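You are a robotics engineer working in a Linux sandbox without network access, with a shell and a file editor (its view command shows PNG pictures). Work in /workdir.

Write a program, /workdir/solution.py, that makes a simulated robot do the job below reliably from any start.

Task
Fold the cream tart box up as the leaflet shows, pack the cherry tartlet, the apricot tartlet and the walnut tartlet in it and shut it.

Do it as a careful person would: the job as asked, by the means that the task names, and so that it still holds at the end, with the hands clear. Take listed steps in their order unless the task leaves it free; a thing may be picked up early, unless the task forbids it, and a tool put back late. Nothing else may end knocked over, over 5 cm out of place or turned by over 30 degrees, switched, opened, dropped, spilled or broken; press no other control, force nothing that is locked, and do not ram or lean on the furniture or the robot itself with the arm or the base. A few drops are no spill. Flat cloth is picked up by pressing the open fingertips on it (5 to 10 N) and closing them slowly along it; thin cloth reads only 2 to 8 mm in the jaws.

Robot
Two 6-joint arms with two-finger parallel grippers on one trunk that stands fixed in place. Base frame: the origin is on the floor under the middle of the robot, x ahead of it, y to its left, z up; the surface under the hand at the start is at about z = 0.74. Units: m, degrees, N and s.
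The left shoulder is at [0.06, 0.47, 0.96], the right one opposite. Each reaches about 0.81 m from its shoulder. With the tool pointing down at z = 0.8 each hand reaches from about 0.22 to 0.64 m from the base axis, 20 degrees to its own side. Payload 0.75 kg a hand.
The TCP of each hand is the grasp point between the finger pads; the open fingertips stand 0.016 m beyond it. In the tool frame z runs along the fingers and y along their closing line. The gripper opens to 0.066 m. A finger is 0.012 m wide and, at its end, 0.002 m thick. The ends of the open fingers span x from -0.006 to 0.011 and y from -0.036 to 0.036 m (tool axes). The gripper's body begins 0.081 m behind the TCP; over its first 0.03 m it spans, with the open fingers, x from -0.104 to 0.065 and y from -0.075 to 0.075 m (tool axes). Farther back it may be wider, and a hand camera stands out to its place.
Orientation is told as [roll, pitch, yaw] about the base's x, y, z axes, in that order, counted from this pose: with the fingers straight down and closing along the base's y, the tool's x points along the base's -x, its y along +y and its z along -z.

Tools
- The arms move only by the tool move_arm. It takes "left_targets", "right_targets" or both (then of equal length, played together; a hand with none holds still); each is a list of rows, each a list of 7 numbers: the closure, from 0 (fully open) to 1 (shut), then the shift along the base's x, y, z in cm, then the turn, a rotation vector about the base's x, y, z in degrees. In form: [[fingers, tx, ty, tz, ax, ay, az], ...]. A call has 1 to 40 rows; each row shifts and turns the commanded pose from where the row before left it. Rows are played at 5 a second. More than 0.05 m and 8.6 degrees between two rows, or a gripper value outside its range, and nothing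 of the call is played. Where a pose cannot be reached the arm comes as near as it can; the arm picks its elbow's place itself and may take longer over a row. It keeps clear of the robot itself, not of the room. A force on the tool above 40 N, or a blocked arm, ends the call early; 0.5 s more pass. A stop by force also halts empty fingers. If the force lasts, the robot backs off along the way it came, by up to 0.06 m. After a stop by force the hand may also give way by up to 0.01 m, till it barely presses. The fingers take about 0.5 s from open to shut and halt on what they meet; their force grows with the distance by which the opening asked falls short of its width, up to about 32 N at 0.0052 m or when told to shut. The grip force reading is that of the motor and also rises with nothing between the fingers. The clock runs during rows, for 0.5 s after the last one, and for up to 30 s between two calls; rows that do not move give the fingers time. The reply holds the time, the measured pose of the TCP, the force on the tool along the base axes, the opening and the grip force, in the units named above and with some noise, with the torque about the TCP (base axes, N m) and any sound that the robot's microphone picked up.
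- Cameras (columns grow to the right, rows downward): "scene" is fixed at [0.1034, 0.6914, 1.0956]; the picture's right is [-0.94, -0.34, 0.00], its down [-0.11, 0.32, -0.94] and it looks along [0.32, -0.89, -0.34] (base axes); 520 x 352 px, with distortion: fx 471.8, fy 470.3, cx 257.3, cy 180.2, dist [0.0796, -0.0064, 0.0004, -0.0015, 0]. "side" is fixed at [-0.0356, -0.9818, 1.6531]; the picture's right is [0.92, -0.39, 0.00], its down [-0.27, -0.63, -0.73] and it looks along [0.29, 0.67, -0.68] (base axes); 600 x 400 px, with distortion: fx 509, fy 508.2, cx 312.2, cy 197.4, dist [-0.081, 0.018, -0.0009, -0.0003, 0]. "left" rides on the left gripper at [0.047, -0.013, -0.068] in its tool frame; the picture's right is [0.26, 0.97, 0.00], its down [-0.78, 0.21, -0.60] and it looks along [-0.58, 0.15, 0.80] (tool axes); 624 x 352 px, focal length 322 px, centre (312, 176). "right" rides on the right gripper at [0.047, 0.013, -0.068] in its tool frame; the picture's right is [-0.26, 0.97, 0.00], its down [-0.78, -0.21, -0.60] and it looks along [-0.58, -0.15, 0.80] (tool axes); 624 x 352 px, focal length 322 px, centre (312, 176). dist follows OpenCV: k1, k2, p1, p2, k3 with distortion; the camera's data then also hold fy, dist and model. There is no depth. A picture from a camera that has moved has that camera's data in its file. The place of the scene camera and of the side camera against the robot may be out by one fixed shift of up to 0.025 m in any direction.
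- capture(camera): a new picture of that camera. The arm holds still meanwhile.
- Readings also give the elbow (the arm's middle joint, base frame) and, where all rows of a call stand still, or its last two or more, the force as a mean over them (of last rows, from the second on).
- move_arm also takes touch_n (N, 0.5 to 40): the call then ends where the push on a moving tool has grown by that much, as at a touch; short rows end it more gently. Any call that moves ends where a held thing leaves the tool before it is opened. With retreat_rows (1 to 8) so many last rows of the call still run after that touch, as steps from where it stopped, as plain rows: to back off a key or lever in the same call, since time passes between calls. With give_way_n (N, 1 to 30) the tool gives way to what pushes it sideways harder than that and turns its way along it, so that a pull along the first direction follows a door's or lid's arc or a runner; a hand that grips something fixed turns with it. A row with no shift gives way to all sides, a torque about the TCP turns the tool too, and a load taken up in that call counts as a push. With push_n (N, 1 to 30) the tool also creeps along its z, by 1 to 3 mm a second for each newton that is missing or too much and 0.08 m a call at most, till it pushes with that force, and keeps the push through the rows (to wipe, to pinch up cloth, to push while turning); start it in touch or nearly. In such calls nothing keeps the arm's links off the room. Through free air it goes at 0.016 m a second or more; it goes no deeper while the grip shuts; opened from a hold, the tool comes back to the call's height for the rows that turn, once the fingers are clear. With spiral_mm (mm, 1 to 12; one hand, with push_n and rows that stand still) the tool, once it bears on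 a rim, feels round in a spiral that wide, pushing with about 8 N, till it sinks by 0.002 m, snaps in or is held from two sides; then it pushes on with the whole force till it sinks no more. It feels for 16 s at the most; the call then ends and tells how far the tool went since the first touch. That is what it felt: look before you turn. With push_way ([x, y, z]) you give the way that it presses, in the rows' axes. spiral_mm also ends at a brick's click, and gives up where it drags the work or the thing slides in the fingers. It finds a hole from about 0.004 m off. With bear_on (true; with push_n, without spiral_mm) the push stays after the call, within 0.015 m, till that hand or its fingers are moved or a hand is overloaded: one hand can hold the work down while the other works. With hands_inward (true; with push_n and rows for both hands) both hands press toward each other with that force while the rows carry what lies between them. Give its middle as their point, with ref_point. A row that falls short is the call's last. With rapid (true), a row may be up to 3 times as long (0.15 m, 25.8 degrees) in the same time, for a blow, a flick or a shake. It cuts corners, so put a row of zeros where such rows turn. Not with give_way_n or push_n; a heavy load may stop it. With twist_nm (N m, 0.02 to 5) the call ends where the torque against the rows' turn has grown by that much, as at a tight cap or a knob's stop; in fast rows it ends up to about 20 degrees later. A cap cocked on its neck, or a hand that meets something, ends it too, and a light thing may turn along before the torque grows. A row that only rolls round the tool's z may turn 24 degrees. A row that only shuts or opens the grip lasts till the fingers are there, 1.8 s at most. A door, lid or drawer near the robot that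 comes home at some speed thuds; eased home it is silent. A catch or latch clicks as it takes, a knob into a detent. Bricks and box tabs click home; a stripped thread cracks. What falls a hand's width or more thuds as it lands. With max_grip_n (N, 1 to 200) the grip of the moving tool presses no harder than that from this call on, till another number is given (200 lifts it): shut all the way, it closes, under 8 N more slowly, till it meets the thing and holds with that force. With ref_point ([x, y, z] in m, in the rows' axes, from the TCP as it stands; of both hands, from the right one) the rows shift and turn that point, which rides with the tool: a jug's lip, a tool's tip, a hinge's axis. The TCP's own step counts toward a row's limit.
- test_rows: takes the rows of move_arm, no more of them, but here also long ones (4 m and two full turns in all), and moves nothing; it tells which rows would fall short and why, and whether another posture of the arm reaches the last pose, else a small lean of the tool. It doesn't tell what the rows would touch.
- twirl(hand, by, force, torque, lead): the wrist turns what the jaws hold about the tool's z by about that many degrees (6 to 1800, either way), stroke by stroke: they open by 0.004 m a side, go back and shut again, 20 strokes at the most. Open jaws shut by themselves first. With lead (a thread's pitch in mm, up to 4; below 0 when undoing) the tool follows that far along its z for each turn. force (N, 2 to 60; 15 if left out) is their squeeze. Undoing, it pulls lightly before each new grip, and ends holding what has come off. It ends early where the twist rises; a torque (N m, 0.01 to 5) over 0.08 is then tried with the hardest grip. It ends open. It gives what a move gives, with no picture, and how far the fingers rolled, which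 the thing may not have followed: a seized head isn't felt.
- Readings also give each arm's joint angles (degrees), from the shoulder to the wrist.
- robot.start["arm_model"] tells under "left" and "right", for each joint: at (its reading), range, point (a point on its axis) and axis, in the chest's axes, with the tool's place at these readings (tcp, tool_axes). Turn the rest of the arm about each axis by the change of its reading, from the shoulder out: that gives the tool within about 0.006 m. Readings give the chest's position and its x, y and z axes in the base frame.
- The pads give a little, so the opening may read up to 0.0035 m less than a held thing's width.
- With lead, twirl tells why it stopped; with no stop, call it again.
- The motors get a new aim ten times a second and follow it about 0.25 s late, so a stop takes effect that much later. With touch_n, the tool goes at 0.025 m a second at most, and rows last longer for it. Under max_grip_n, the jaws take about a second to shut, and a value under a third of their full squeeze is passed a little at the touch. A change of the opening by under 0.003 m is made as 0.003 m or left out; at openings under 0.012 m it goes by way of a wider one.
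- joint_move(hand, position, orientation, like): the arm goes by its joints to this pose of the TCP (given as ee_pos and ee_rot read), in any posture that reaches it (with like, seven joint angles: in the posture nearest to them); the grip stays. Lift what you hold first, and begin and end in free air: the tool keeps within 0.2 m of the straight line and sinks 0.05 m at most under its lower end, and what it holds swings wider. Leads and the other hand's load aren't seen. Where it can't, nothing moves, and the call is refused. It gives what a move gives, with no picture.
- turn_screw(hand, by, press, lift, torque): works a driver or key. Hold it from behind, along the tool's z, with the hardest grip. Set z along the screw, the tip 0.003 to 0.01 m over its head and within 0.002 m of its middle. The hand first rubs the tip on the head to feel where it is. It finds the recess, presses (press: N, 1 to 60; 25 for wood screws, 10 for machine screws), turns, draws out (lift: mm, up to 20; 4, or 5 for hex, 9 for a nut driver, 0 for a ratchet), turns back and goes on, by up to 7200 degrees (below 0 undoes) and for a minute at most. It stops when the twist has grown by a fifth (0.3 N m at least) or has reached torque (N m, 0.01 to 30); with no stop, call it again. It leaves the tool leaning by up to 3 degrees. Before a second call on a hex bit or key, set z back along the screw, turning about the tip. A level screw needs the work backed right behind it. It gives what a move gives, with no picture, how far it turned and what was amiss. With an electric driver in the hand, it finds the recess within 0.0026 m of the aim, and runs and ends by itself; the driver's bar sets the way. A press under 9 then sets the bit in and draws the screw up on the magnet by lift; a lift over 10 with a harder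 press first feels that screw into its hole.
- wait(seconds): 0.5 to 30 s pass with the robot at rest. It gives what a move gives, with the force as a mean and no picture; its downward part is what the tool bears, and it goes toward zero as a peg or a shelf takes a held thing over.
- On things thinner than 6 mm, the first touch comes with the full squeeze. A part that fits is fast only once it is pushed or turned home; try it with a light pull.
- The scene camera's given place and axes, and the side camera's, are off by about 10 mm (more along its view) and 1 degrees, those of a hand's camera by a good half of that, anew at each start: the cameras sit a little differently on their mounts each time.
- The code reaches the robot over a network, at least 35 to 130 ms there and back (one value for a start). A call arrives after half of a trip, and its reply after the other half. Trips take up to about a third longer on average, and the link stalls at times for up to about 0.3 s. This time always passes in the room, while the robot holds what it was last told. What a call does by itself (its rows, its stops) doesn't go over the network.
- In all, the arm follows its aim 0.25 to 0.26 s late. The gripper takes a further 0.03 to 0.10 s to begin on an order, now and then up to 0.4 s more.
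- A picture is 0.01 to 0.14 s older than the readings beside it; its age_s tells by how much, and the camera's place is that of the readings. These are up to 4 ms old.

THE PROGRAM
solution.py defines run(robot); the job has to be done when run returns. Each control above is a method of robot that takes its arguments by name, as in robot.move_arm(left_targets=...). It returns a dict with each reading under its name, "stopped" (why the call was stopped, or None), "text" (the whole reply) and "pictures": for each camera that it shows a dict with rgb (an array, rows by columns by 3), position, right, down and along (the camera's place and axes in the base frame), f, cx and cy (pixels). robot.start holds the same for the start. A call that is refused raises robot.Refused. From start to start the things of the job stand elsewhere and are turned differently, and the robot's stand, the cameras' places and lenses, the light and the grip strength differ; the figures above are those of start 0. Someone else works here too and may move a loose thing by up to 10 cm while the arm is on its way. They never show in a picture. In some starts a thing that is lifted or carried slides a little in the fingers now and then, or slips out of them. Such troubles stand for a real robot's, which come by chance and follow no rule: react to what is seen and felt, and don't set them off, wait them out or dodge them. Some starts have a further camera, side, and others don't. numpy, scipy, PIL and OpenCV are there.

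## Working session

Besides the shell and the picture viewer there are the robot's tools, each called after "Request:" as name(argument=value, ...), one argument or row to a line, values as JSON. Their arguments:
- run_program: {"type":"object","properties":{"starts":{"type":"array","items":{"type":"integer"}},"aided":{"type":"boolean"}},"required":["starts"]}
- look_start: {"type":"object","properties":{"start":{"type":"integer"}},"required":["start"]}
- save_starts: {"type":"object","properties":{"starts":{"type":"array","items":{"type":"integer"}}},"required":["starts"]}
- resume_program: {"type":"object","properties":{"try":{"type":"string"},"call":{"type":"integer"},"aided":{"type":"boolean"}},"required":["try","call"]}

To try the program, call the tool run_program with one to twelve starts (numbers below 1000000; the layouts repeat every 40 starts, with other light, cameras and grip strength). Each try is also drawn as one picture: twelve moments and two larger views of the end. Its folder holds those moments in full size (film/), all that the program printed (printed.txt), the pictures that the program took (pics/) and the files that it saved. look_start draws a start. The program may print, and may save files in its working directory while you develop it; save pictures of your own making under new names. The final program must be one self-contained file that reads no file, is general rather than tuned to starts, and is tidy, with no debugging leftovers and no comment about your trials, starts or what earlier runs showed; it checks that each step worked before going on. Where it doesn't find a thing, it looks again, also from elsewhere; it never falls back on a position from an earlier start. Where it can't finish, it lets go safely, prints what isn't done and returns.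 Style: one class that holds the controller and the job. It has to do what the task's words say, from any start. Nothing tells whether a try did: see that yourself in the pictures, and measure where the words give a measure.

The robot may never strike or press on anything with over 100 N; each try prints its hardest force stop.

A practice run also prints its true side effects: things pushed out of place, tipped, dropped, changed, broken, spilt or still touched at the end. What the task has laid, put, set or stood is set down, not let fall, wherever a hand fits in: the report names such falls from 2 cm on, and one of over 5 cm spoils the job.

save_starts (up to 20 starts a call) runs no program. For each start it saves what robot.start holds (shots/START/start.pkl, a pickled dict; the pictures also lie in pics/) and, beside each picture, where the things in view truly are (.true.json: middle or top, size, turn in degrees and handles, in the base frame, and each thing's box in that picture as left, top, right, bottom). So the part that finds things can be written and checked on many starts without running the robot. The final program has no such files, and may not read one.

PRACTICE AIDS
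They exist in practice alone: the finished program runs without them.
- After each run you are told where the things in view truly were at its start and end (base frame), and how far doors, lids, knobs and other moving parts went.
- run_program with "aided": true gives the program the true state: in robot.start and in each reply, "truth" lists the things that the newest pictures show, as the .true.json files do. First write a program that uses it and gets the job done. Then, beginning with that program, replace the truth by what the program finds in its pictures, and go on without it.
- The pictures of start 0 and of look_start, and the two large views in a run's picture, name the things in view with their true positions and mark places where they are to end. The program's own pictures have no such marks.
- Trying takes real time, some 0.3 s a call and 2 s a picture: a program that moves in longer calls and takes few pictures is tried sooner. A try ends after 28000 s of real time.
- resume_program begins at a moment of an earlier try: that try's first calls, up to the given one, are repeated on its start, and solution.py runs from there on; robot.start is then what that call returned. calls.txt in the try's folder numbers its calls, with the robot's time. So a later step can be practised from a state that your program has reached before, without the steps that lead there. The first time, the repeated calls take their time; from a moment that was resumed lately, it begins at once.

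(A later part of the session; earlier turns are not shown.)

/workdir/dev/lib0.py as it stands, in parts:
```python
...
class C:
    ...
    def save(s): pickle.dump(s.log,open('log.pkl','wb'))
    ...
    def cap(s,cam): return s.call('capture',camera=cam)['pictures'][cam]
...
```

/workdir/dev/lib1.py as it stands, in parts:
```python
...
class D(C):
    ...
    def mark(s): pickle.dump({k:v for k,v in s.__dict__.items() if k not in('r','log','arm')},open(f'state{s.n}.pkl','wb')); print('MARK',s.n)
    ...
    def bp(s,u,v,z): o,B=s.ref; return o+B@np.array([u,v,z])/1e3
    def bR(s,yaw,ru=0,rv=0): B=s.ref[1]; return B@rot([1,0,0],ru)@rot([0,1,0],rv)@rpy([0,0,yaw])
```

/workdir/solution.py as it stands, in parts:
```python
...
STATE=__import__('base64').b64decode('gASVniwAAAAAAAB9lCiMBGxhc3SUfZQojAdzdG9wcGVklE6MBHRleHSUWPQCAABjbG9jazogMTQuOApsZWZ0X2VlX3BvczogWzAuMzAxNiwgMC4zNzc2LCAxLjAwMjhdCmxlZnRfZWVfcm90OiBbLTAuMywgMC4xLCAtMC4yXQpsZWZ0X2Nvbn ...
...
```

```bash
cd /workdir; cat dev/fing.py dev/flat.py dev/lib1.py dev/build.py dev/o.sh dev/m.py
```

```text
import sys;sys.path.insert(0,'/workdir/dev')
from lib0 import *
from scipy.optimize import least_squares
F=322.3;CX,CY=312,176
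def nominal(h):
    sg=1 if h=='right' else -1
    r=np.array([-0.2565*sg,0.9665,0]); a=np.array([-0.5765,-0.153*sg,0.8025]); r/=np.linalg.norm(r); a-=r*(a@r); a/=np.linalg.norm(a)
    return np.array([0.0478,0.0135*sg,-0.068]),np.array([r,np.cross(a,r),a]).T
def proj(P,c,R):
    d=(P-c)@R; return np.stack([CX+F*d[...,0]/d[...,2],CY+F*d[...,1]/d[...,2]],-1)
def back(px,c,R,y):
    d=R@np.array([(px[0]-CX)/F,(px[1]-CY)/F,1]); return c+d*(y-c[1])/d[1]
def segs(m,gap=0.066):
    # m: xa,za,xb,zb, far slope x,y, near offset y, near slope x,y
    xa,za,xb,zb,fx,fy,ny,nx,nyy=m; out=[]
    for sg in(-1,1):
        y=sg*gap/2
        A=np.array([xa,y,za]);B=np.array([xb,y,zb]);A2=A+[0,sg*ny,0]
        out+=[(A,B,sg),(B,B+0.035*np.array([fx,sg*fy,-1]),sg),(A2+0.03*np.array([nx,sg*nyy,-1]),A2,sg)]
    return out
def samples(m,gap=0.066):
    P=[];T=[];S=[]
    for k,(a,b,sg) in enumerate(segs(m,gap)):
        n=8 if k%3==0 else 16
        for t in np.linspace(0.15,0.85,n) if k%3==0 else np.linspace(0.05,0.95,n): P.append(a+t*(b-a));T.append((b-a)/np.linalg.norm(b-a));S.append(sg)
    return np.array(P),np.array(T),np.array(S)
def geom(m,c,R):
    P,T,S=samples(m); p=proj(P,c,R); t=proj(P+1e-4*T,c,R)-p; t/=np.linalg.norm(t,axis=1)[:,None]
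    return p,np.stack([t[:,1],-t[:,0]],1)*-S[:,None]
def samp(img,p): return cv2.remap(img,p[...,0].astype(np.float32),p[...,1].astype(np.float32),cv2.INTER_LINEAR,borderMode=cv2.BORDER_REPLICATE)
def search(img,p,n,rng):
    o=np.arange(-rng-1.5,rng+1.6,0.5); v=samp(img,p[:,None]+o[None,:,None]*n[:,None])
    d=v[:,4:]-v[:,:-4]; o=o[2:-2]; k=np.argmax(d[:,1:-1],1)+1; i=np.arange(len(p))
    a,b,c=d[i,k-1],d[i,k],d[i,k+1]
    return o[k]+0.5*np.clip(0.5*(a-c)/np.minimum(a-2*b+c,-1e-6),-1,1),b
if __name__=='__main__':
    c,R=nominal('right')
    for px,y in(((198.5,151),-.033),((212.5,176.5),-.033),((426.5,94),.033),((427.5,126.5),.033),((185,330),-.033),((545,330),.033)): print(1000*back(px,c,R,y))
    m=np.array([0.0035,0.016,-0.006,0.016,-0.3,0,0.001,0.3,0.3])
    data=[]
    for h in HANDS:
        for s in range(40):
            d=pickle.load(open(f'shots/{s}/start.pkl','rb')); g=np.sqrt(d['pictures'][h]['rgb'].astype(np.float32).mean(2)); data.append([h,s,g,np.zeros(6)])
    def cam(h,x): c,R=nominal(h); return c+x[:3],Rot.from_rotvec(x[3:]).as_matrix()@R
    # first model from one picture
    L={0:[(198.5,151),(212.5,176.5)],1:[(212.5,176.5),(185,330)],2:[(198.5,151),(20,257)],3:[(426.5,94),(427.5,126.5)],4:[(427.5,126.5),(545,330)],5:[(430,92.5),(620,112)]}
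    def r0(x):
        m=np.r_[x[0],0.016,x[1],0.016,x[2],0,x[3:6]]; c,R=cam('right',np.r_[x[6:9],0,0,0]); r=[]
        for k,(a,b,sg) in enumerate(segs(m)):
            pa,pb=proj(a,c,R),proj(b,c,R); t=(pb-pa)/np.linalg.norm(pb-pa)
            r+=[(np.array(q)-pa)@[t[1],-t[0]] for q in L[k]]
        return np.r_[r,x[6:9]*100]
    x=least_squares(r0,[0.005,-0.006,-0.3,0.001,0.3,0.3,0,0,0],x_scale=[1e-3,1e-3,.1,1e-3,.1,.1,1e-3,1e-3,1e-3]); print(x.x,x.fun.round(1)); x=x.x
    m=np.r_[x[0],0.016,x[1],0.016,x[2],0,x[3:6]]
    for D in data:
        h,s,g,_=D; gb=cv2.GaussianBlur(g,(0,0),1.5); best=(-1e9,)
        c0,R=nominal(h); P,_,_=samples(m); p,n=geom(m,c0,R)
        G=np.stack(np.meshgrid(*[np.arange(-8,8.1,1)*1e-3]*3),-1).reshape(-1,3)
        pp=proj(P[None]-G[:,None],c0,R); sc=np.clip(samp(gb,pp+3*n)-samp(gb,pp-3*n),-1,2.5).mean(1)
        D[3]=np.r_[G[np.argmax(sc)],0,0,0]; D.append(sc.max())
    W=np.array([1/3e-3]*3+[1/0.008]*3)*0.7
    for it,rng in enumerate((6,3,2,2)):
        obs=[]
        for D in data:
            p,n=geom(m,*cam(D[0],D[3])); o,st=search(D[2],p,n,rng); w=np.clip((st-0.7)/1.5,0,1); q=p+o[:,None]*n
            f=lambda x,m=m,q=q,w=w,h=D[0]:(lambda pn:((q-pn[0])*pn[1]).sum(1)*w)(geom(m,*cam(h,x)))
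            r=least_squares(lambda x:np.r_[f(x),x*W],D[3],x_scale=1e-3,loss='soft_l1',f_scale=0.5,max_nfev=8); D[3]=r.x
            J=np.array([(f(r.x+1e-6*e)-f(r.x))/1e-6 for e in np.eye(6)]).T
            Jm=np.array([(f(r.x,m+1e-6*e)-f(r.x))/1e-6 for e in np.eye(9)]).T
            obs.append((f(r.x),J,Jm,r.x))
        H=np.zeros((9,9));b=np.zeros(9)
        for r,J,Jm,x in obs:
            w=1/(1+(r/0.5)**2); A=J.T@(J*w[:,None])+np.diag(W**2); Bm=J.T@(Jm*w[:,None]); gx=J.T@(w*r)+W**2*x
            H+=Jm.T@(Jm*w[:,None])-Bm.T@np.linalg.solve(A,Bm); b+=Jm.T@(w*r)-Bm.T@np.linalg.solve(A,gx)
        H+=np.diag([1e4,1e5,1e4,1e5,1,1,1e4,1,1]); m=m-np.linalg.solve(H,b); print(m, np.median([np.median(np.abs(o[0])) for o in obs]))
    for h in HANDS:
        X=np.array([D[3] for D in data if D[0]==h]); X=X*[1e3,1e3,1e3,57.3,57.3,57.3]; print(h,X.mean(0),X.std(0),np.abs(X).max(0))
    print(np.round([D[4] for D in data],1))
    ims=[]
    for D in [data[k] for k in (2,5,8,42,45,48)]:
        im=cv2.imread(f'shots/{D[1]}/pics/000_{D[0]}.png'); im=cv2.resize((255*(im/255.)**0.6).astype(np.uint8),None,fx=3,fy=3)
        p,n=geom(m,*cam(D[0],D[3]))
        for a in p: cv2.circle(im,tuple(int(v) for v in (a+0.5)*3),2,(0,0,255),-1)
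        ims.append(im[180:660,450:1410])
    cv2.imwrite('v/a.png',np.vstack([np.hstack([ims[i],ims[i+3]]) for i in range(3)]))
from fing import *
import json,glob
from geo import loadcam
FM=np.array([0.0091,0.016,-0.0004,0.0161,-0.363,0.1005,0.003,0.2057,0.4218])
def fcam(h,x): c,R=nominal(h); return c+x[:3],Rot.from_rotvec(x[3:]).as_matrix()@R
def fit_fingers(rgb,h):
    g=np.sqrt(rgb.astype(np.float32).mean(2)); gb=cv2.GaussianBlur(g,(0,0),1.2); c0,R=nominal(h); P,_,_=samples(FM); p,n=geom(FM,c0,R)
    x=np.zeros(3)
    for rng,st,k in((15,1.5,4),(2,0.5,2)):
        G=x+np.stack(np.meshgrid(*[np.arange(-rng,rng+.01,st)*1e-3]*3),-1).reshape(-1,3)
        pp=proj(P[None]-G[:,None],c0,R); sc=np.clip(samp(gb,pp+k*n)-samp(gb,pp-k*n),-1,2.5).mean(1); x=G[np.argmax(sc)]
    x=np.r_[x,0,0,0]; W=np.array([1/5e-3]*3+[1/0.007]*3)*0.7
    for rng in(4,2,1.5):
        p,n=geom(FM,*fcam(h,x)); o,st=search(g,p,n,rng); w=np.clip((st-0.7)/1.5,0,1); q=p+o[:,None]*n
        f=lambda x:(lambda pn:((q-pn[0])*pn[1]).sum(1)*w)(geom(FM,*fcam(h,x)))
        x=least_squares(lambda x:np.r_[f(x),x*W],x,x_scale=1e-3,loss='soft_l1',f_scale=0.3,max_nfev=10).x
    return x,np.median(np.abs(f(x)))
HALF=[(0,194.9),(37,194.9),(38,197.9),(71,197.9),(72,194.9),(92.2,194.9),(94.2,141.6),(97.7,141.6),(97.7,91.6),(99.8,91.6),(99.8,147),(136,147),(146,128.5),(146,88.4),(147.9,88.4),(147.9,-89),(146,-89),(146,-126.5),(135.5,-145.9),(100,-145.9),(100,-90),(97.5,-90),(97.5,-142.8),(93.2,-142.8),(93.2,-148),(101,-149.7),(111.5,-157.5),(122.6,-170.6),(135,-193),(135,-291.5),(93.5,-307.8),(93.5,-314.7),(88,-314.7),(77,-356.7),(0,-356.7)]
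SLOT=[(35.5,82.7),(35.5,86.6),(71,86.6),(71,82.7),(35.5,82.7)]
def outline(H=HALF,S=SLOT,step=5):
    P=[];N=[];I=[]
    for j,poly in enumerate((H,S)):
        poly=np.array(poly,float)
        for i,(a,b) in enumerate(zip(poly[:-1],poly[1:])):
            L=np.linalg.norm(b-a)
            if L<6: continue
            t=(b-a)/L; n=np.array([-t[1],t[0]])*(1 if j==0 else -1); k=int(np.ceil((L-3)/step))
            for s in (np.arange(k)+0.5)/k*(L-3)+1.5:
                for sg in(1,-1): P.append([*((a+s*t)*[sg,1]),3]); N.append([*(n*[sg,1]),0]); I.append(j*100+i)
    return np.array(P)/1e3,np.array(N),np.array(I)
def fmask(h,x,gap):
    c,R=fcam(h,x); M=np.zeros((352,624),np.uint8)
    for sg in(-1,1):
        pts=[]
        for dz in(0,0.062):
            for X in(-0.0004-0.40*dz,0.0091+0.25*dz):
                for Y in(0.08*dz,0.003+0.45*dz): pts.append([X,sg*(gap/2+Y),0.016-dz])
        cv2.fillConvexPoly(M,cv2.convexHull(proj(np.array(pts),c,R).astype(np.int32)),1)
    return cv2.dilate(M,np.ones((7,7),np.uint8))
def fit_pose(rgb,c,R,M,P,N,rngs=(25,18,12,7,4,2,2)):
    # camera pose (box frame)
    g=np.log(rgb[...,2].astype(np.float32)+0.3*rgb[...,1]+10); g=cv2.GaussianBlur(g,(0,0),0.6); x=np.zeros(6)
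    def cam(x): D=Rot.from_rotvec(x[3:]).as_matrix(); piv=c+R[:,2]*0.09; return piv+x[:3]+D@(c-piv),D@R
    W=np.array([1/6e-3]*3+[1/0.05]*3)
    for rng in rngs:
        cc,RR=cam(x); p=proj(P,cc,RR); T=np.cross(N,[0,0,1]); t=proj(P+1e-4*T,cc,RR)-p; t/=np.linalg.norm(t,axis=1)[:,None]; n=np.stack([t[:,1],-t[:,0]],1)
        n*=np.sign(((proj(P+1e-4*N,cc,RR)-p)*n).sum(1))[:,None]
        ok=((P-cc)@RR[:,2]>0.03)&(p[:,0]>4)&(p[:,0]<620)&(p[:,1]>4)&(p[:,1]<348)
        o,st=search(g,p,-n,rng); q=p-o[:,None]*n
        ok&=(q[:,0]>2)&(q[:,0]<622)&(q[:,1]>2)&(q[:,1]<350)&(samp(M.astype(np.float32),q[:,None])[:,0]<0.1)&(samp(M.astype(np.float32),p[:,None])[:,0]<0.1)&(st>0.12)
        f=lambda x:((q-proj(P,*cam(x)))*n).sum(1)[ok]
        r=least_squares(lambda x:np.r_[f(x),x*W],x,x_scale=1e-3,loss='cauchy',f_scale=max(0.4,rng/6),max_nfev=12); x=r.x
    cc,RR=cam(x); d=np.c_[(q-[CX,CY])/F,np.ones(len(q))]@RR.T; Q=cc+d*((0.003-cc[2])/d[:,2])[:,None]
    J=r.jac; cov=np.linalg.inv(J.T@J)*0.25
    return cc,RR,np.median(np.abs(f(x))),ok,Q,(J[:-6].T@J[:-6]/0.25)
def load(run,st):
    log=pickle.load(open(run+'/log.pkl','rb')); ps=json.load(open('dev/poses.json'))[str(st%40)]
    o=np.array([*ps['c'],0.74]); B=rot([0,0,1],ps['yaw']); out=[]
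    fs={h:sorted(glob.glob(run+f'/pics/*_{h}.png'))[1:] for h in HANDS}; last=None
    for e in log[1:]:
        if e['name']=='capture' and e['kw']['camera'] in HANDS:
            h=e['kw']['camera']; out.append(dict(h=h,f=fs[h].pop(0),L=last['L'],prev=prev,e=last))
        elif e['name']=='move_arm': prev=last; last=e
    return log[0]['L'],o,B,out

def coarse(rgb,c,R,M,P,N):
    g=np.log(rgb[...,2].astype(np.float32)+0.3*rgb[...,1]+10); g=cv2.GaussianBlur(g,(0,0),2); Mf=cv2.dilate(M,np.ones((9,9),np.uint8)).astype(np.float32)
    piv=c+R[:,2]*0.09; best=(-1e9,)
    a=np.radians(np.arange(-8,8.1,1.33)); G=Rot.from_rotvec(np.stack(np.meshgrid(a,a,a),-1).reshape(-1,3)).as_matrix()
    P=P[::2];N=N[::2]
    cs=piv+G@(c-piv); Rs=G@R
    def pr(P):
        d=np.einsum('kni,kij->knj',P[None]-cs[:,None],Rs); return np.stack([CX+F*d[...,0]/np.abs(d[...,2]),CY+F*d[...,1]/np.abs(d[...,2])],-1)
    p=pr(P); n=pr(P+1e-3*N)-p; n/=np.linalg.norm(n,axis=-1,keepdims=True)
    ok=(p[...,0]>0)&(p[...,0]<624)&(p[...,1]>0)&(p[...,1]<352)&(samp(Mf,p)<0.1)
    sc=(np.clip(samp(g,p-5*n)-samp(g,p+5*n),-0.4,0.4)*ok).sum(1); k=np.argmax(sc)
    return cs[k],Rs[k]
OUT=open('out.txt','w')
def print(*a): OUT.write(' '.join(str(x) for x in a)+'\n'); OUT.flush()
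TIP=np.array([0.0045,0,0.016])
class D(C):
    def __init__(s,robot,state=None):
        C.__init__(s,robot)
        s.mount={}; s.x={h:np.zeros(12) for h in HANDS}; s.P={h:np.diag(np.array([.015,.008,.008,.05,.035,.04]+[.004]*3+[.001]*3)**2) for h in HANDS}
        s.bias={h:np.zeros(6) for h in HANDS}
        s.model=robot.start.get('arm_model')
        if state: s.__dict__.update(pickle.loads(state)); s.note(robot.start,'start',{}); s.arm={h:Arm(s.model[h]) for h in HANDS}
    def mark(s): pickle.dump({k:v for k,v in s.__dict__.items() if k not in('r','log','arm')},open(f'state{s.n}.pkl','wb')); print('MARK',s.n)
    def true(s,h,q=None):
        q=s.q(h) if q is None else q; x=s.x[h]; p,R,J,_=s.arm[h].fk(q+x[:6]); return p+x[6:9]+R@x[9:],R,J
    def pose(s,h):
        p,R,_=s.true(h); p0,R0_,_,_=s.arm[h].fk(s.q(h)); return p+s.pos(h)-p0,R@R0_.T@s.ori(h)
    def toread(s,h,p,R,q=None):
        x=s.x[h]; q,e=s.arm[h].ik(p-x[6:9]-R@x[9:],R,(s.q(h) if q is None else q)+x[:6])
        if e>1e-3: print('UNREACHABLE',h,p,e)
        q=q-x[:6]; return (*s.arm[h].fk(q)[:2],q)
    def frame(s):
        o,B=s.box(); T=s.T
        for a,b in(('front wall','back wall'),):
            if a in T and b in T:
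                d=np.array(T[a]['pivot'])-T[b]['pivot']; y=np.degrees(np.arctan2(-d[0],d[1])); y0=np.degrees(np.arctan2(B[1,0],B[0,0]))
                if abs(y-y0)<0.8: B=rot([0,0,1],(y+y0)/2)
        return o,B
    def look(s,h):
        rgb=s.cap(h)['rgb']; o,B=s.frame()
        if h not in s.mount: s.mount[h]=fit_fingers(rgb,h)[0]; first=True
        else: first=False
        ct,Rt=fcam(h,s.mount[h]); p,R=s.pose(h); M=fmask(h,s.mount[h],s.last[h+'_finger_gap']); P,N,_=outline()
        cc,RR=B.T@(p+R@ct-o),B.T@R@Rt
        if first: cc,RR=coarse(rgb,cc,RR,M,P,N)
        cc,RR,e,ok,Q,H=fit_pose(rgb,cc,RR,M,P,N,(15,10,6,4,2,2))
        Rm=B@RR@Rt.T; pm=o+B@cc-Rm@ct; Bb=np.kron(np.eye(2),B); cov=np.linalg.inv(Bb@H@Bb.T+np.eye(6))+np.diag([0.8e-3]*3+[0.003]*3)**2
        A=np.c_[s.true(h)[2],np.eye(6)[:,:3],np.vstack([R,np.zeros((3,3))])]; r=np.r_[pm-p,rvec(Rm@R.T)]
        K=s.P[h]@A.T@np.linalg.inv(A@s.P[h]@A.T+cov); s.x[h]=s.x[h]+K@r; s.P[h]=s.P[h]-K@A@s.P[h]
        print('look',h,round(e,2),ok.sum(),(r*[1e3,1e3,1e3,57,57,57]).round(1),(np.sqrt(np.diag(cov))*[1e3,1e3,1e3,57,57,57]).round(1),((A@K@r)*[1e3,1e3,1e3,57,57,57]).round(1))
    def rep(s,h,tag=''):
        L=s.last; b=s.T.get('cream tart box',{}); o,B=getattr(s,'ref',None) or s.box(); p,R=s.pose(h); w=getattr(s,'want',{}).get(h,(p,R))
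        print(s.n,tag,h[0],'tip',(1000*B.T@(p+R@TIP-o)).round(1),'err',(1000*B.T@(p-w[0])).round(1),np.degrees(B.T@rvec(R@w[1].T)).round(1),'F',(B.T@L[h+'_contact_force']).round(1),'gap',round(1000*L[h+'_finger_gap'],1),L[h+'_grasp_force'],L['stopped'] or '',L.get('sound',''),'| box',(1e3*B.T@(np.array(b['centre'])-o)).round(0),b.get('yaw'),b.get('tilt'),s.ang())
    def run(s,h,way,step=0.03,astep=7,**kw):
        """way: true tip poses (p,R,gap[,n])"""
        s.want=getattr(s,'want',{}); p0,R0_=s.want.get(h) or s.pose(h); p0=p0+R0_@TIP; g0=s.g[h]; poses=[]; q=s.q(h)
        for w in way:
            p,R,gap=w[:3]; g=g0 if gap is None else float(np.clip(1-gap/0.066,0,1)); d=p-p0; a=rvec(R@R0_.T)
            n=max(w[3] if len(w)>3 else 1,int(np.ceil(max(np.linalg.norm(d)/step,np.degrees(np.linalg.norm(a))/astep))))
            for k in range(1,n+1):
                Rk=Rot.from_rotvec(a*k/n).as_matrix()@R0_; pk=p0+d*k/n-Rk@TIP; pr,Rr,q=s.toread(h,pk,Rk,q)
                poses.append((pr+s.bias[h][:3],Rot.from_rotvec(s.bias[h][3:]).as_matrix()@Rr,g0+(g-g0)*k/n))
            p0,R0_,g0=p,R,g
        s.want[h]=(p0-R0_@TIP,R0_)
        return s.path(h,poses,**kw)
    def settle(s,h,n=3,tol=0.001,gain=0.9,mask=np.ones(6)):
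        for i in range(n):
            p,R=s.pose(h); w=s.want[h]; e=np.r_[w[0]-p,rvec(w[1]@R.T)]*mask
            if np.linalg.norm(e[:3])<tol and np.linalg.norm(e[3:])<0.015: break
            s.bias[h]=s.bias[h]+gain*e; s.run(h,[(w[0]+w[1]@TIP,w[1],None)],hold=1,tag='settle')
    def bp(s,u,v,z): o,B=s.ref; return o+B@np.array([u,v,z])/1e3
    def bR(s,yaw,ru=0,rv=0): B=s.ref[1]; return B@rot([1,0,0],ru)@rot([0,1,0],rv)@rpy([0,0,yaw])
import sys,re,base64
def cut(f,stop="if __name__"):
    s=open('/workdir/dev/'+f).read(); s=s[:s.index(stop)] if stop in s else s
    return '\n'.join(l for l in s.split('\n') if not re.match(r'(from (fing|lib0|geo|flat) |import sys;)',l))+'\n'
s=cut('lib0.py')+cut('fing.py')+cut('flat.py','def load(')+'def coarse'+open('/workdir/dev/flat.py').read().split('def coarse')[1]+cut('lib1.py')
st='None'
if len(sys.argv)>2: st="__import__('base64').b64decode(%r)"%base64.b64encode(open(sys.argv[2],'rb').read()).decode()
open('/workdir/solution.py','w').write(s+f'STATE={st}\n'+open(sys.argv[1]).read())
cat $(ls -d /workdir/runs/* | tail -1)/out.txt
import sys,glob,cv2,numpy as np
from mont import mont
run=sorted(glob.glob('/workdir/runs/*'))[-1] if len(sys.argv)<2 or sys.argv[1]=='-' else glob.glob('/workdir/runs/'+sys.argv[1]+'*')[0]
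pat=sys.argv[2] if len(sys.argv)>2 else '*'
fs=[f for p in pat.split(',') for f in sorted(glob.glob(run+'/pics/'+p+'.png')) if '/000_' not in f]
sl=sys.argv[3] if len(sys.argv)>3 else ':'
fs=eval('fs['+sl+']'); cols=int(sys.argv[4]) if len(sys.argv)>4 else 3; w=int(sys.argv[5]) if len(sys.argv)>5 else 520
mont([(255*(cv2.imread(f)/255.)**0.75).astype(np.uint8) for f in fs],'/workdir/v/a.png',cols,w,[f.split('/')[-1][:-4] for f in fs])
```

```bash
cd /workdir; cat dev/e2.py dev/e3.py; cat dev/geo.py dev/mont.py; cat dev/poses.json | head -c 1500; ls start0 start0/pics; cat runs/008_start8/calls.txt | tail -20; ls runs/008_start8
```

```text
def run(robot):
    c=D(robot); c.ref=c.frame(); h='right'
    c.go('left',[0.3,0.38,1.0],rpy([0,0,0]))
    c.run(h,[(c.bp(-30,-100,220),c.bR(0,0,25),0.066)],hold=2); c.look(h)
    c.run(h,[(c.bp(0,-60,170),c.bR(90,-15,0),0.066)],hold=2); c.look(h)
    c.run(h,[(c.bp(-80,0,90),c.bR(90,0,0),0.066)],hold=2); c.look(h)
    c.ref=c.frame(); c.cap('side')
    c.run(h,[(c.bp(-60,-20,20),c.bR(90),0.066)],hold=2); c.settle(h,4); c.mark()
    for z in (10,6,3,0,-3,-6,-10,-14): c.run(h,[(c.bp(-60,-20,z),c.bR(90),None)],hold=3,tag=f'z{z}')
    c.cap(h);c.cap('side')
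    for u,v,y in((-60,0,90),(-60,-20,90),(-40,-20,90),(-60,-20,90),(-60,-20,100),(-60,-20,90)):
        c.run(h,[(c.bp(u,v,-14),c.bR(y),None,5)],hold=3,tag=f'drag{u,v,y}')
    c.run(h,[(c.bp(-60,-20,20),c.bR(90),None,3)],hold=3,tag='up')
    L=c.run(h,[(c.bp(-60,-20,-20),c.bR(90),None,10)],touch_n=4,tag='touch'); print(L['text'][:100], [k for k in L if k not in robot.start])
    c.call('move_arm',right_targets=[[0,0,0,0,0,0,0]]*3); c.rep(h,'zero')
    c.call('move_arm',right_targets=[[0,0,0,2,0,0,0]]+[[0,0,0,0,0,0,0]]*3); c.rep(h,'up20')
    c.call('move_arm',right_targets=[[0,0,0,-1.5,0,0,0]]+[[0,0,0,0,0,0,0]]*3); c.rep(h,'down15')
    L=c.call('move_arm',right_targets=[[0,0,0,0,0,0,0]]*8,push_n=8); c.rep(h,'push8'); print(L['text'][:100], [k for k in L if k not in robot.start])
    c.call('move_arm',right_targets=[[0,0,0,0,0,0,0]]*3); c.rep(h,'zero')
    c.call('move_arm',right_targets=[[0,0,0,2,0,0,0]]+[[0,0,0,0,0,0,0]]*3); c.rep(h,'up20')
    c.save()
def run(robot):
    c=D(robot,STATE); h='right'
    def P(lean,gap,z,ui=-86,cmd=None):
        R=c.bR(90,0,lean); return (c.bp(ui,-10,z)+R@[0,gap/2,0],R,cmd or gap)
    c.run(h,[P(-2,0.066,30)],hold=2); c.run(h,[P(-2,0.066,12)],hold=2)
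    c.run(h,[P(-2,0.066,-1)],hold=2,tag='press'); c.mark()
    c.run(h,[P(-2,0.060,-1,cmd=0.052)+(3,)],hold=5,tag='close',max_grip_n=5); c.cap(h)
    for lean,z in((5,1),(12,1),(20,1),(30,1),(40,1)):
        c.run(h,[P(lean,0.059,z,cmd=0.052)+(3,)],hold=1,tag=f'lean{lean}')
    c.cap(h); c.cap('side')
    c.run(h,[P(40,0.066,1)+(3,)],hold=3,tag='open')
    c.run(h,[P(0,0.066,80,-110)+(3,)],hold=3,tag='up')
    c.call('wait',seconds=5); c.rep(h)
    c.cap(h); c.cap('side')
    c.save()
import numpy as np, cv2, json
def loadcam(f):
    c=json.load(open(f[:-4]+'.json')); c['rgb']=cv2.imread(f)[:,:,::-1].copy(); return c
def project(c,P):
    P=np.asarray(P,float); d=P-np.array(c['position'])
    z=d@np.array(c['along']); x=d@np.array(c['right'])/z; y=d@np.array(c['down'])/z
    if 'dist' in c:
        k1,k2,p1,p2,k3=c['dist']; r2=x*x+y*y; k=1+k1*r2+k2*r2*r2+k3*r2**3
        x,y=x*k+2*p1*x*y+p2*(r2+2*x*x),y*k+p1*(r2+2*y*y)+2*p2*x*y
    return np.stack([c['cx']+c['f']*x,c['cy']+c.get('fy',c['f'])*y],-1)
def rect(c,o,yaw,ur,vr,res=0.001,z=0.743):
    u=np.arange(ur[0],ur[1],res); v=np.arange(vr[0],vr[1],res)
    V,U=np.meshgrid(v[::-1],u[::-1]); a=np.radians(yaw)
    P=np.stack([o[0]+U*np.cos(a)-V*np.sin(a),o[1]+U*np.sin(a)+V*np.cos(a),np.full_like(U,z)],-1)
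    m=project(c,P).astype(np.float32)
    return cv2.remap(c['rgb'],m[...,0],m[...,1],cv2.INTER_CUBIC)
import cv2,numpy as np,sys
def mont(files,out,cols=4,w=480,labels=None):
    ims=[]
    for i,f in enumerate(files):
        a=cv2.imread(f) if isinstance(f,str) else f
        h=int(w*0.667)
        s=min(w/a.shape[1],h/a.shape[0]); a=cv2.resize(a,None,fx=s,fy=s,interpolation=cv2.INTER_AREA if s<1 else cv2.INTER_CUBIC)
        c=np.zeros((h,w,3),np.uint8); c[:a.shape[0],:a.shape[1]]=a[:h,:w]
        cv2.putText(c,str(labels[i] if labels else i),(4,18),0,0.6,(0,255,255),2)
        ims.append(c)
    while len(ims)%cols: ims.append(np.zeros_like(ims[0]))
    cv2.imwrite(out,np.vstack([np.hstack(ims[i:i+cols]) for i in range(0,len(ims),cols)]))
{"0": {"c": [0.328, -0.128], "yaw": -25.769327624338715, "tarts": [[0.473, 0.152, 0.754], [0.402, 0.194, 0.754], [0.332, 0.237, 0.754]]}, "1": {"c": [0.404, -0.075], "yaw": -2.9711632619506, "tarts": [[0.431, 0.214, 0.754], [0.457, 0.292, 0.754], [0.483, 0.37, 0.754]]}, "2": {"c": [0.457, -0.129], "yaw": -28.15374102574764, "tarts": [[0.397, 0.121, 0.754], [0.386, 0.202, 0.754], [0.376, 0.284, 0.754]]}, "3": {"c": [0.431, -0.095], "yaw": 15.16889487121335, "tarts": [[0.485, 0.196, 0.754], [0.566, 0.209, 0.754], [0.647, 0.221, 0.754]]}, "4": {"c": [0.335, -0.226], "yaw": 1.9749340108819782, "tarts": [[0.405, 0.057, 0.754], [0.449, 0.126, 0.754], [0.493, 0.196, 0.754]]}, "5": {"c": [0.371, -0.01], "yaw": 2.377697660337367, "tarts": [[0.294, 0.403, 0.754], [0.333, 0.331, 0.754], [0.372, 0.259, 0.754]]}, "6": {"c": [0.347, -0.028], "yaw": -2.3695080642552795, "tarts": [[0.421, 0.378, 0.754], [0.351, 0.335, 0.754], [0.282, 0.291, 0.754]]}, "7": {"c": [0.366, -0.06], "yaw": 8.130102354155975, "tarts": [[0.563, 0.316, 0.754], [0.484, 0.294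, 0.754], [0.404, 0.273, 0.754]]}, "8": {"c": [0.391, -0.061], "yaw": -10.534664777654628, "tarts": [[0.416, 0.274, 0.754], [0.492, 0.242, 0.754], [0.567, 0.21, 0.754]]}, "9": {"c": [0.328, -0.179], "yaw": 6.143600060055409, "tarts": [[0.481, 0.263, 0.754], [0.447, 0.188, 0.754], [0.412, 0.114, 0.754]]}, "10": {"c": [0.294, -0.063], "yaw": 13.557192929535647, "tarts": [[0.354, 0.398, 0.754], [0.362, 0.316, 0.754], [0.371, 0.235, 0.754]]}, "11": {"cstart0:
pics

start0/pics:
000_left.json
000_left.png
000_right.json
000_right.png
000_scene.json
000_scene.png
000_side.json
000_side.png
11 12.9 s move_arm
12 13.8 s move_arm
13 14.8 s move_arm
14 16.4 s move_arm
15 17.5 s move_arm
16 18.7 s move_arm
17 20.8 s move_arm
18 20.9 s capture
19 22.3 s move_arm
20 24.1 s move_arm
21 25.5 s move_arm
22 26.8 s move_arm
23 28.2 s move_arm
24 28.2 s capture
25 28.3 s capture
26 30.0 s move_arm
27 32.4 s move_arm
28 37.9 s wait
29 38.0 s capture
30 38.0 s capture
calls.txt
film
film.png
log.pkl
out.txt
pics
printed.txt
solution.py
state16.pkl
```

View /workdir/start0/pics/000_side.png

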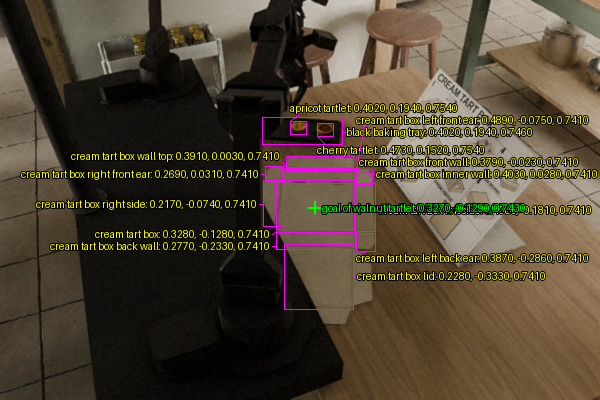

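View /workdir/shots/8/pics/000_side.png

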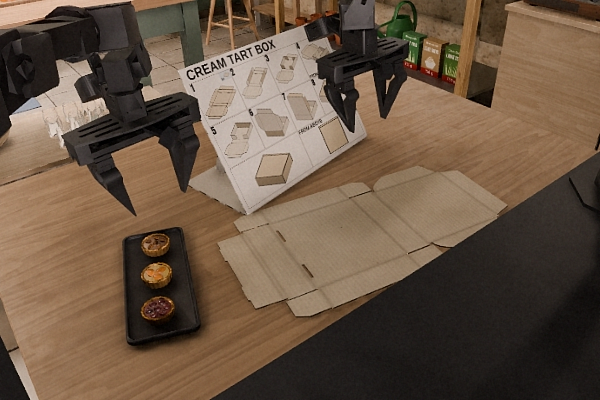

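```bash
cd /workdir; cat runs/008_start8/out.txt; cat runs/008_start8/printed.txt | tail -20; python3 dev/m.py 008 '*' ':' 3 520
```

```text
14  r tip [-120.4  -14.7   17. ] err [ -1.4  -4.4 -11.9] [-1.1  0.3  0.4] F [ 1.3  5.6 -2.9] gap 65.9 0.2   | box [0. 0. 1.] 169.0 0 {}
15  r tip [-119.2  -10.3   11.7] err [-0.2 -0.4  0.9] [ 0.3 -0.2  0.2] F [1.4 1.5 1.6] gap 65.9 0.1   | box [0. 0. 1.] 169.0 0 {}
16 press r tip [-119.   -10.5    2.3] err [-0.1 -0.5  4.4] [ 0.2 -0.3  0.1] F [0.3 0.4 7.4] gap 65.9 0.1   | box [0. 0. 1.] 169.0 0 {}
MARK 16
17 close r tip [-117.7  -10.1    2.2] err [-1.9 -0.2  4.3] [ 0.3 -0.4  0.2] F [ 0.1 -2.1 12. ] gap 59.1 6.5   | box [-1.  1.  1.] 170.0 0 {}
19 lean5 r tip [-117.5  -10.1    5.8] err [-2.3 -0.2  2.3] [ 0.5 -0.7  0.2] F [-2.2 -5.8  7.1] gap 58.9 5.7   | box [-1.  1.  1.] 170.0 0 {'right side': 8.3}
20 lean12 r tip [-116.4   -9.6    9.2] err [-1.7  0.2  2.2] [ 0.5 -0.3 -0.1] F [-0.5 -2.8  6.2] gap 52.8 0.1   | box [-2.  1.  1.] 170.0 0 {}
21 lean20 r tip [-115.1   -9.5   12.9] err [-1.5  0.3  1.9] [ 0.4 -0.4 -0.3] F [-1.7 -4.4  7.6] gap 52.8 0.0   | box [-2.  1.  1.] 170.0 0 {}
22 lean30 r tip [-113.4   -9.6   17.6] err [-1.9  0.3  1.9] [ 0.4 -0.3 -0.5] F [-1.8 -2.9  6.2] gap 52.8 0.1   | box [-2.  1.  1.] 170.0 0 {}
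23 lean40 r tip [-110.6   -9.7   21.9] err [-2.   0.1  2. ] [ 0.1 -0.2 -0.5] F [-2.1 -3.5  5.6] gap 52.8 0.0   | box [-3.  0.  1.] 170.0 0 {}
26 open r tip [-114.7   -9.8   25.6] err [-3.2  0.2  3.2] [-0.1  0.9 -0.4] F [ 2.7  1.4 10.2] gap 64.0 0.1   | box [-3.  0.  1.] 170.0 0 {}
27 up r tip [-145.2  -11.8   69.3] err [ -2.1  -1.5 -10.7] [-1.   0.5  0.7] F [ 2.1  6.9 -1.2] gap 65.5 0.0   | box [-3. -1.  2.] 170.0 0 {}
28  r tip [-145.2  -11.8   69.3] err [ -2.1  -1.5 -10.7] [-1.   0.5  0.7] F [ 1.6  7.3 -2.9] gap 65.5 0.0   | box [-3. -1.  2.] 170.0 0 {}
```

View /workdir/v/a.png

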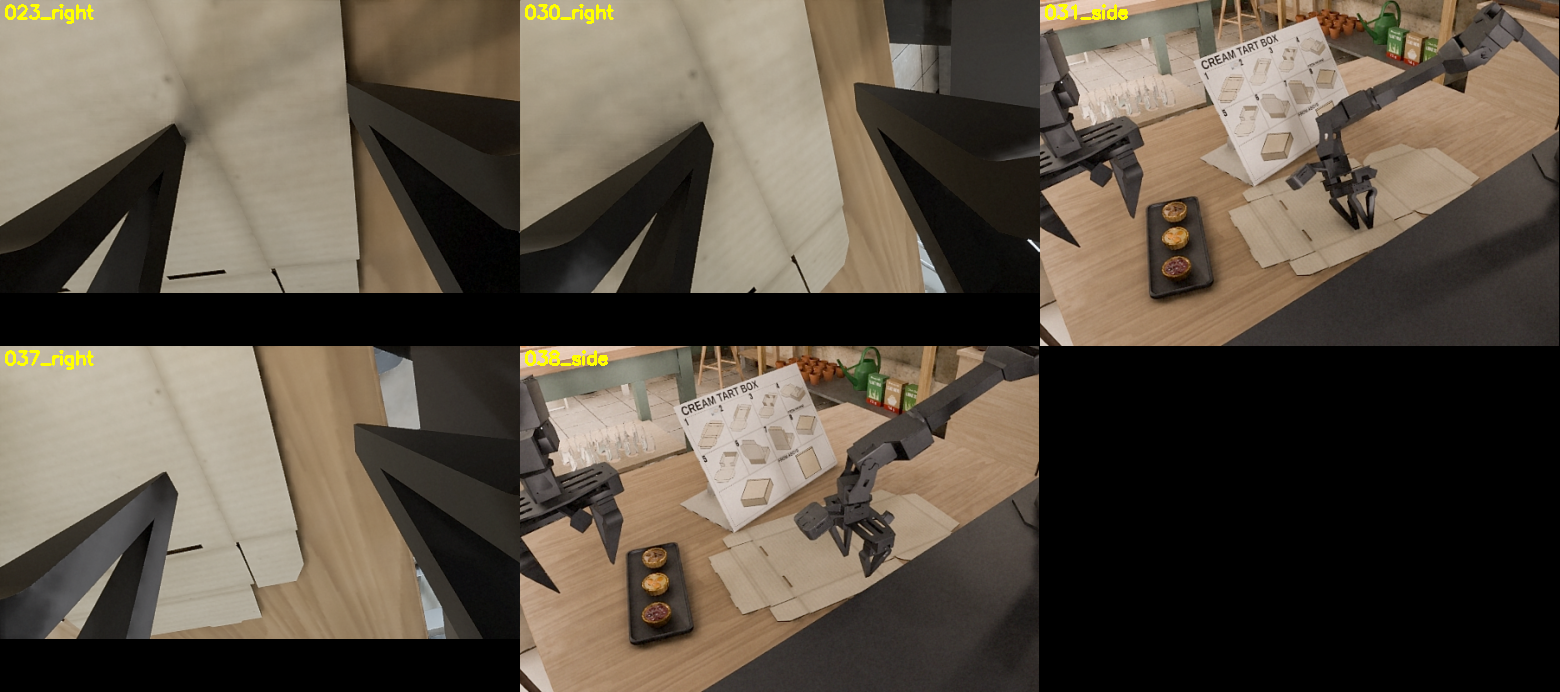

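```bash
cd /workdir; cat > dev/e4.py <<'E'
def run(robot):
    c=D(robot,STATE); h='right'
    def P(lean,gap,z,ui=-86,cmd=None):
        R=c.bR(90,0,lean); return (c.bp(ui,-10,z)+R@[0,gap/2,0],R,cmd or gap)
    c.run(h,[P(-3.5,0.066,30)],hold=2); c.run(h,[P(-3.5,0.066,12)],hold=2)
    c.run(h,[P(-3.5,0.066,-4)],hold=2,tag='press')
    c.run(h,[P(-3.5,0.060,-4,cmd=0.045)+(3,)],hold=3,tag='close',max_grip_n=12)
    for lean in(0,3,6,9,12,16,20,25,30,35,40):
        c.run(h,[P(lean,0.058,-4,cmd=0.035)+(1,)],hold=0,tag=f'lean{lean}')
        if lean in(6,20,40): c.cap(h)
    c.cap('side')
    c.run(h,[P(40,0.066,1)+(3,)],hold=3,tag='open')
    c.run(h,[P(0,0.066,80,-110)+(3,)],hold=3,tag='up')
    c.cap(h); c.cap('side')
    c.save()
E
python3 dev/build.py dev/e4.py runs/006_start8/state13.pkl
```

```text
(no output)
```

Request:
resume_program(
  try="006_start8",
  call=13,
  aided=true,
)

```text
start 8: the program ran to its end; ended at 35 s after 23 calls; force stops 0; side effects: none; picture: runs/009_start8/film.png
truly, at the start (base frame, m): cream tart box middle [0.391, -0.061, 0.741], turned 169.0 degrees; cherry tartlet middle [0.416, 0.274, 0.754], turned -110.0 degrees; cream tart box inside top [0.391, -0.063, 0.743], turned 169.0 degrees; apricot tartlet middle [0.492, 0.242, 0.754], turned -70.0 degrees; walnut tartlet middle [0.567, 0.21, 0.754], turned -30.0 degrees; cream tart box right side middle [0.271, -0.039, 0.741], turned to 0.0 degrees (shut 90.0, open 0.0); cream tart box back wall middle [0.37, -0.176, 0.741], turned to -0.0 degrees (shut 90.0, open 0.0); black baking tray middle [0.492, 0.242, 0.746], turned -110.0 degrees; cream tart box right back ear middle [0.25, -0.153, 0.741], turned to 0.0 degrees (shut 90.0, open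 0.0); cream tart box inner wall middle [0.423, 0.109, 0.741], turned to 0.0 degrees (shut 90.0, open 0.0); cream tart box front wall middle [0.413, 0.054, 0.741], turned to -0.0 degrees (shut 90.0, open 0.0); cream tart box right front ear middle [0.292, 0.077, 0.741], turned to -0.0 degrees (shut 90.0, open 0.0); cream tart box left side middle [0.512, -0.083, 0.741], turned to 0.0 degrees (shut 90.0, open 0.0); cream tart box wall top middle [0.418, 0.082, 0.741], turned to -0.0 degrees (shut 90.0, open 0.0); cream tart box left back ear middle [0.491, -0.198, 0.741], turned to 0.0 degrees (shut 90.0, open 0.0); cream tart box lid middle [0.35, -0.285, 0.741], turned to 0.0 degrees (shut 90.0, open 0.0)
truly, at the end (base frame, m): cream tart box middle [0.393, -0.06, 0.742], turned 170.0 degrees; cherry tartlet middle [0.416, 0.274, 0.754], turned -110.0 degrees; cream tart box inside top [0.393, -0.062, 0.743], turned 170.0 degrees; apricot tartlet middle [0.492, 0.242, 0.754], turned -70.0 degrees; walnut tartlet middle [0.567, 0.21, 0.754], turned -30.0 degrees; cream tart box right side middle [0.274, -0.039, 0.749], turned to 17.0 degrees (shut 90.0, open 0.0); cream tart box right back ear middle [0.254, -0.154, 0.749], turned to 0.0 degrees (shut 90.0, open 0.0); cream tart box right front ear middle [0.294, 0.076, 0.749], turned to 0.0 degrees (shut 90.0, open 0.0); cream tart box back wall middle [0.373, -0.175, 0.741], turned to -0.0 degrees (shut 90.0, open 0.0); cream tart box front wall middle [0.414, 0.055, 0.742], turned to 0.1 degrees (shut 90.0, open 0.0); cream tart box wall top middle [0.419, 0.082, 0.742], turned to 0.0 degrees (shut 90.0, open 0.0); cream tart box right lid wing middle [0.242, -0.269, 0.742], turned to 0.0 degrees (shut 90.0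, open 0.0); cream tart box inner wall middle [0.423, 0.11, 0.742], turned to 0.0 degrees (shut 90.0, open 0.0); cream tart box lid middle [0.354, -0.285, 0.741], turned to 0.0 degrees (shut 90.0, open 0.0); cream tart box left side middle [0.514, -0.082, 0.741], turned to -0.0 degrees (shut 90.0, open 0.0); cream tart box left back ear middle [0.494, -0.196, 0.742], turned to 0.0 degrees (shut 90.0, open 0.0)
truly, parts that move: cream tart box right side turns from 90 (shut) to 0 (open) degrees: 0 at the start, 0 to 42.8 on the way, 17 at the end; cream tart box back wall turns from 90 (shut) to 0 (open) degrees: -0 at the start, -0 to -0 on the way, -0 at the end; cream tart box right back ear turns from 90 (shut) to 0 (open) degrees: 0 at the start, 0 to 0 on the way, 0 at the end; cream tart box inner wall turns from 90 (shut) to 0 (open) degrees: 0 at the start, 0 to 0 on the way, 0 at the end; cream tart box front wall turns from 90 (shut) to 0 (open) degrees: -0 at the start, -0 to 0.1 on the way, 0.1 at the end; cream tart box right front ear turns from 90 (shut) to 0 (open) degrees: -0 at the start, -0 to -0 on the way, 0 at the end; cream tart box left side turns from 90 (shut) to 0 (open) degrees: 0 at the start, 0 to 0 on the way, -0 at the end; cream tart box wall top turns from 90 (shut) to 0 (open) degrees: -0 at the start, -0 to -0 on the way, 0 at the end
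```

```bash
cd /workdir; sh dev/o.sh
```

```text
14  r tip [-121.2  -14.2   15.6] err [ -2.3  -3.9 -12.4] [-1.2  0.2  0.7] F [ 1.3  6.6 -2.9] gap 65.9 0.2   | box [0. 0. 1.] 169.0 0 {}
15  r tip [-119.9  -10.1   11.2] err [-1.1 -0.1  1.2] [ 0.2 -0.2  0.5] F [1.4 1.4 1.6] gap 65.9 0.1   | box [0. 0. 1.] 169.0 0 {}
16 press r tip [-119.6  -10.1    2.5] err [-0.8 -0.1  8.5] [ 0.2 -0.2  0.4] F [-0.3 -4.6 18.1] gap 65.9 0.0   | box [0. 0. 1.] 169.0 0 {}
17 close r tip [-123.8   -8.7    1.8] err [-7.9  1.2  7.6] [0.4 0.1 0.8] F [-2.4 -5.1 13.9] gap 47.5 8.5   | box [-1.  2.  1.] 170.0 0 {}
18 lean0 r tip [-123.8   -8.6    3.2] err [-9.   1.3  7.2] [ 0.3 -0.5  0.8] F [-4.6 -8.6 17.6] gap 47.3 9.3   | box [-1.  2.  1.] 170.0 0 {'right side': 2.9}
19 lean3 r tip [-123.6   -8.4    4.3] err [-8.9  1.5  6.8] [ 0.3 -0.5  0.7] F [-5.3 -7.3 14.8] gap 47.3 9.8   | box [-1.  2.  1.] 170.0 0 {'right side': 5.9}
20 lean6 r tip [-123.6   -8.4    5.8] err [-8.9  1.5  6.8] [ 0.3 -0.3  0.7] F [-4.5 -8.6 15.4] gap 47.3 9.8   | box [-1.  2.  1.] 170.0 0 {'right side': 9.0}
22 lean9 r tip [-123.4   -8.4    7.2] err [-8.9  1.5  6.7] [ 0.5 -0.4  0.7] F [-4.2 -6.7 13. ] gap 47.3 10.0   | box [-1.  2.  1.] 170.0 0 {'right side': 11.9}
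23 lean12 r tip [-122.6   -8.1    8.7] err [-8.3  1.8  6.7] [ 0.4 -0.1  0.6] F [-4.1 -6.4 13.1] gap 47.3 9.8   | box [-1.  2.  1.] 170.0 0 {'right side': 15.1}
24 lean16 r tip [-122.4   -8.1   10.3] err [-8.7  1.8  6.4] [ 0.6 -0.4  0.5] F [-4.7 -5.2 13.5] gap 47.3 9.5   | box [-1.  2.  1.] 170.0 0 {'right side': 18.7}
25 lean20 r tip [-121.7   -7.8   12.1] err [-8.6  2.2  6.2] [ 0.4 -0.2  0.6] F [-3.4 -6.  12.2] gap 47.3 9.6   | box [-1.  2.  1.] 170.0 0 {'right side': 22.7}
27 lean25 r tip [-120.9   -7.8   14.4] err [-8.6  2.1  6.2] [ 0.6 -0.1  0.5] F [-4.2 -6.4 12.2] gap 47.3 9.9   | box [-1.  2.  1.] 170.0 0 {'right side': 27.8}
28 lean30 r tip [-119.4   -7.5   16.1] err [-8.4  2.5  5.7] [ 0.5 -0.2  0.4] F [-3.5 -6.2 11.2] gap 47.1 9.7   | box [-1.  2.  1.] 170.0 0 {'right side': 32.6}
29 lean35 r tip [-118.1   -7.5   18.3] err [-8.4  2.5  5.7] [0.4 0.  0.5] F [-2.6 -5.4 10.6] gap 47.1 10.0   | box [-1.  2.  1.] 170.0 0 {'right side': 37.7}
30 lean40 r tip [-116.8   -7.4   20.1] err [-8.5  2.6  5.5] [0.4 0.1 0.2] F [-1.8  0.1  9.1] gap 46.7 9.7   | box [-1.  2.  1.] 170.0 0 {'right side': 42.8}
33 open r tip [-120.7   -6.2   25.8] err [-9.3  3.8  3.5] [0.5 0.8 0.4] F [0.7 5.5 9.6] gap 64.8 0.0   | box [1. 3. 1.] 170.0 0 {'right side': 17.0}
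34 up r tip [-145.4  -14.4   69.1] err [ -2.3  -4.1 -10.9] [-1.   0.3  0.2] F [ 1.1  6.3 -1.9] gap 65.9 0.1   | box [2. 1. 2.] 170.0 0 {'right side': 17.0}
```

```bash
cd /workdir; cat > dev/e4.py <<'E'
def run(robot):
    c=D(robot,STATE); h='right'
    def P(lean,gap,z,ui=-96,cmd=None):
        R=c.bR(90,0,lean); return (c.bp(ui,-10,z)+R@[0,gap/2,0],R,gap if cmd is None else cmd)
    c.run(h,[P(-3.5,0.058,30)],hold=2); c.run(h,[P(-3.5,0.058,12)],hold=2)
    c.run(h,[P(-3.5,0.058,-2)],hold=2,tag='press')
    c.run(h,[P(-3.5,0.048,-2,-99,cmd=0.035)+(3,)],hold=3,tag='close',max_grip_n=8)
    for lean in(25,50):
        c.run(h,[P(lean,0.048,-3,-99,cmd=0.035)+(6,)],hold=0,tag=f'lean{lean}')
    c.cap('side')
    c.run(h,[P(50,0.062,-1,-97)+(4,)],hold=2,tag='open')
    c.run(h,[P(0,0.062,-1,-95)+(8,)],hold=2,tag='back'); c.mark()
    for gp in(0.05,0.042,0.036,0.030):
        c.run(h,[P(0,gp,-2,-95)+(2,)],hold=2,tag=f'close{gp}')
    c.cap(h);c.cap('side')
    for gp in(0.022,0.014,0.005):
        c.run(h,[P(0,gp,-2,-95)+(2,)],hold=2,tag=f'close{gp}')
    c.mark()
    c.save()
E
python3 dev/build.py dev/e4.py runs/006_start8/state13.pkl
```

```text
(no output)
```

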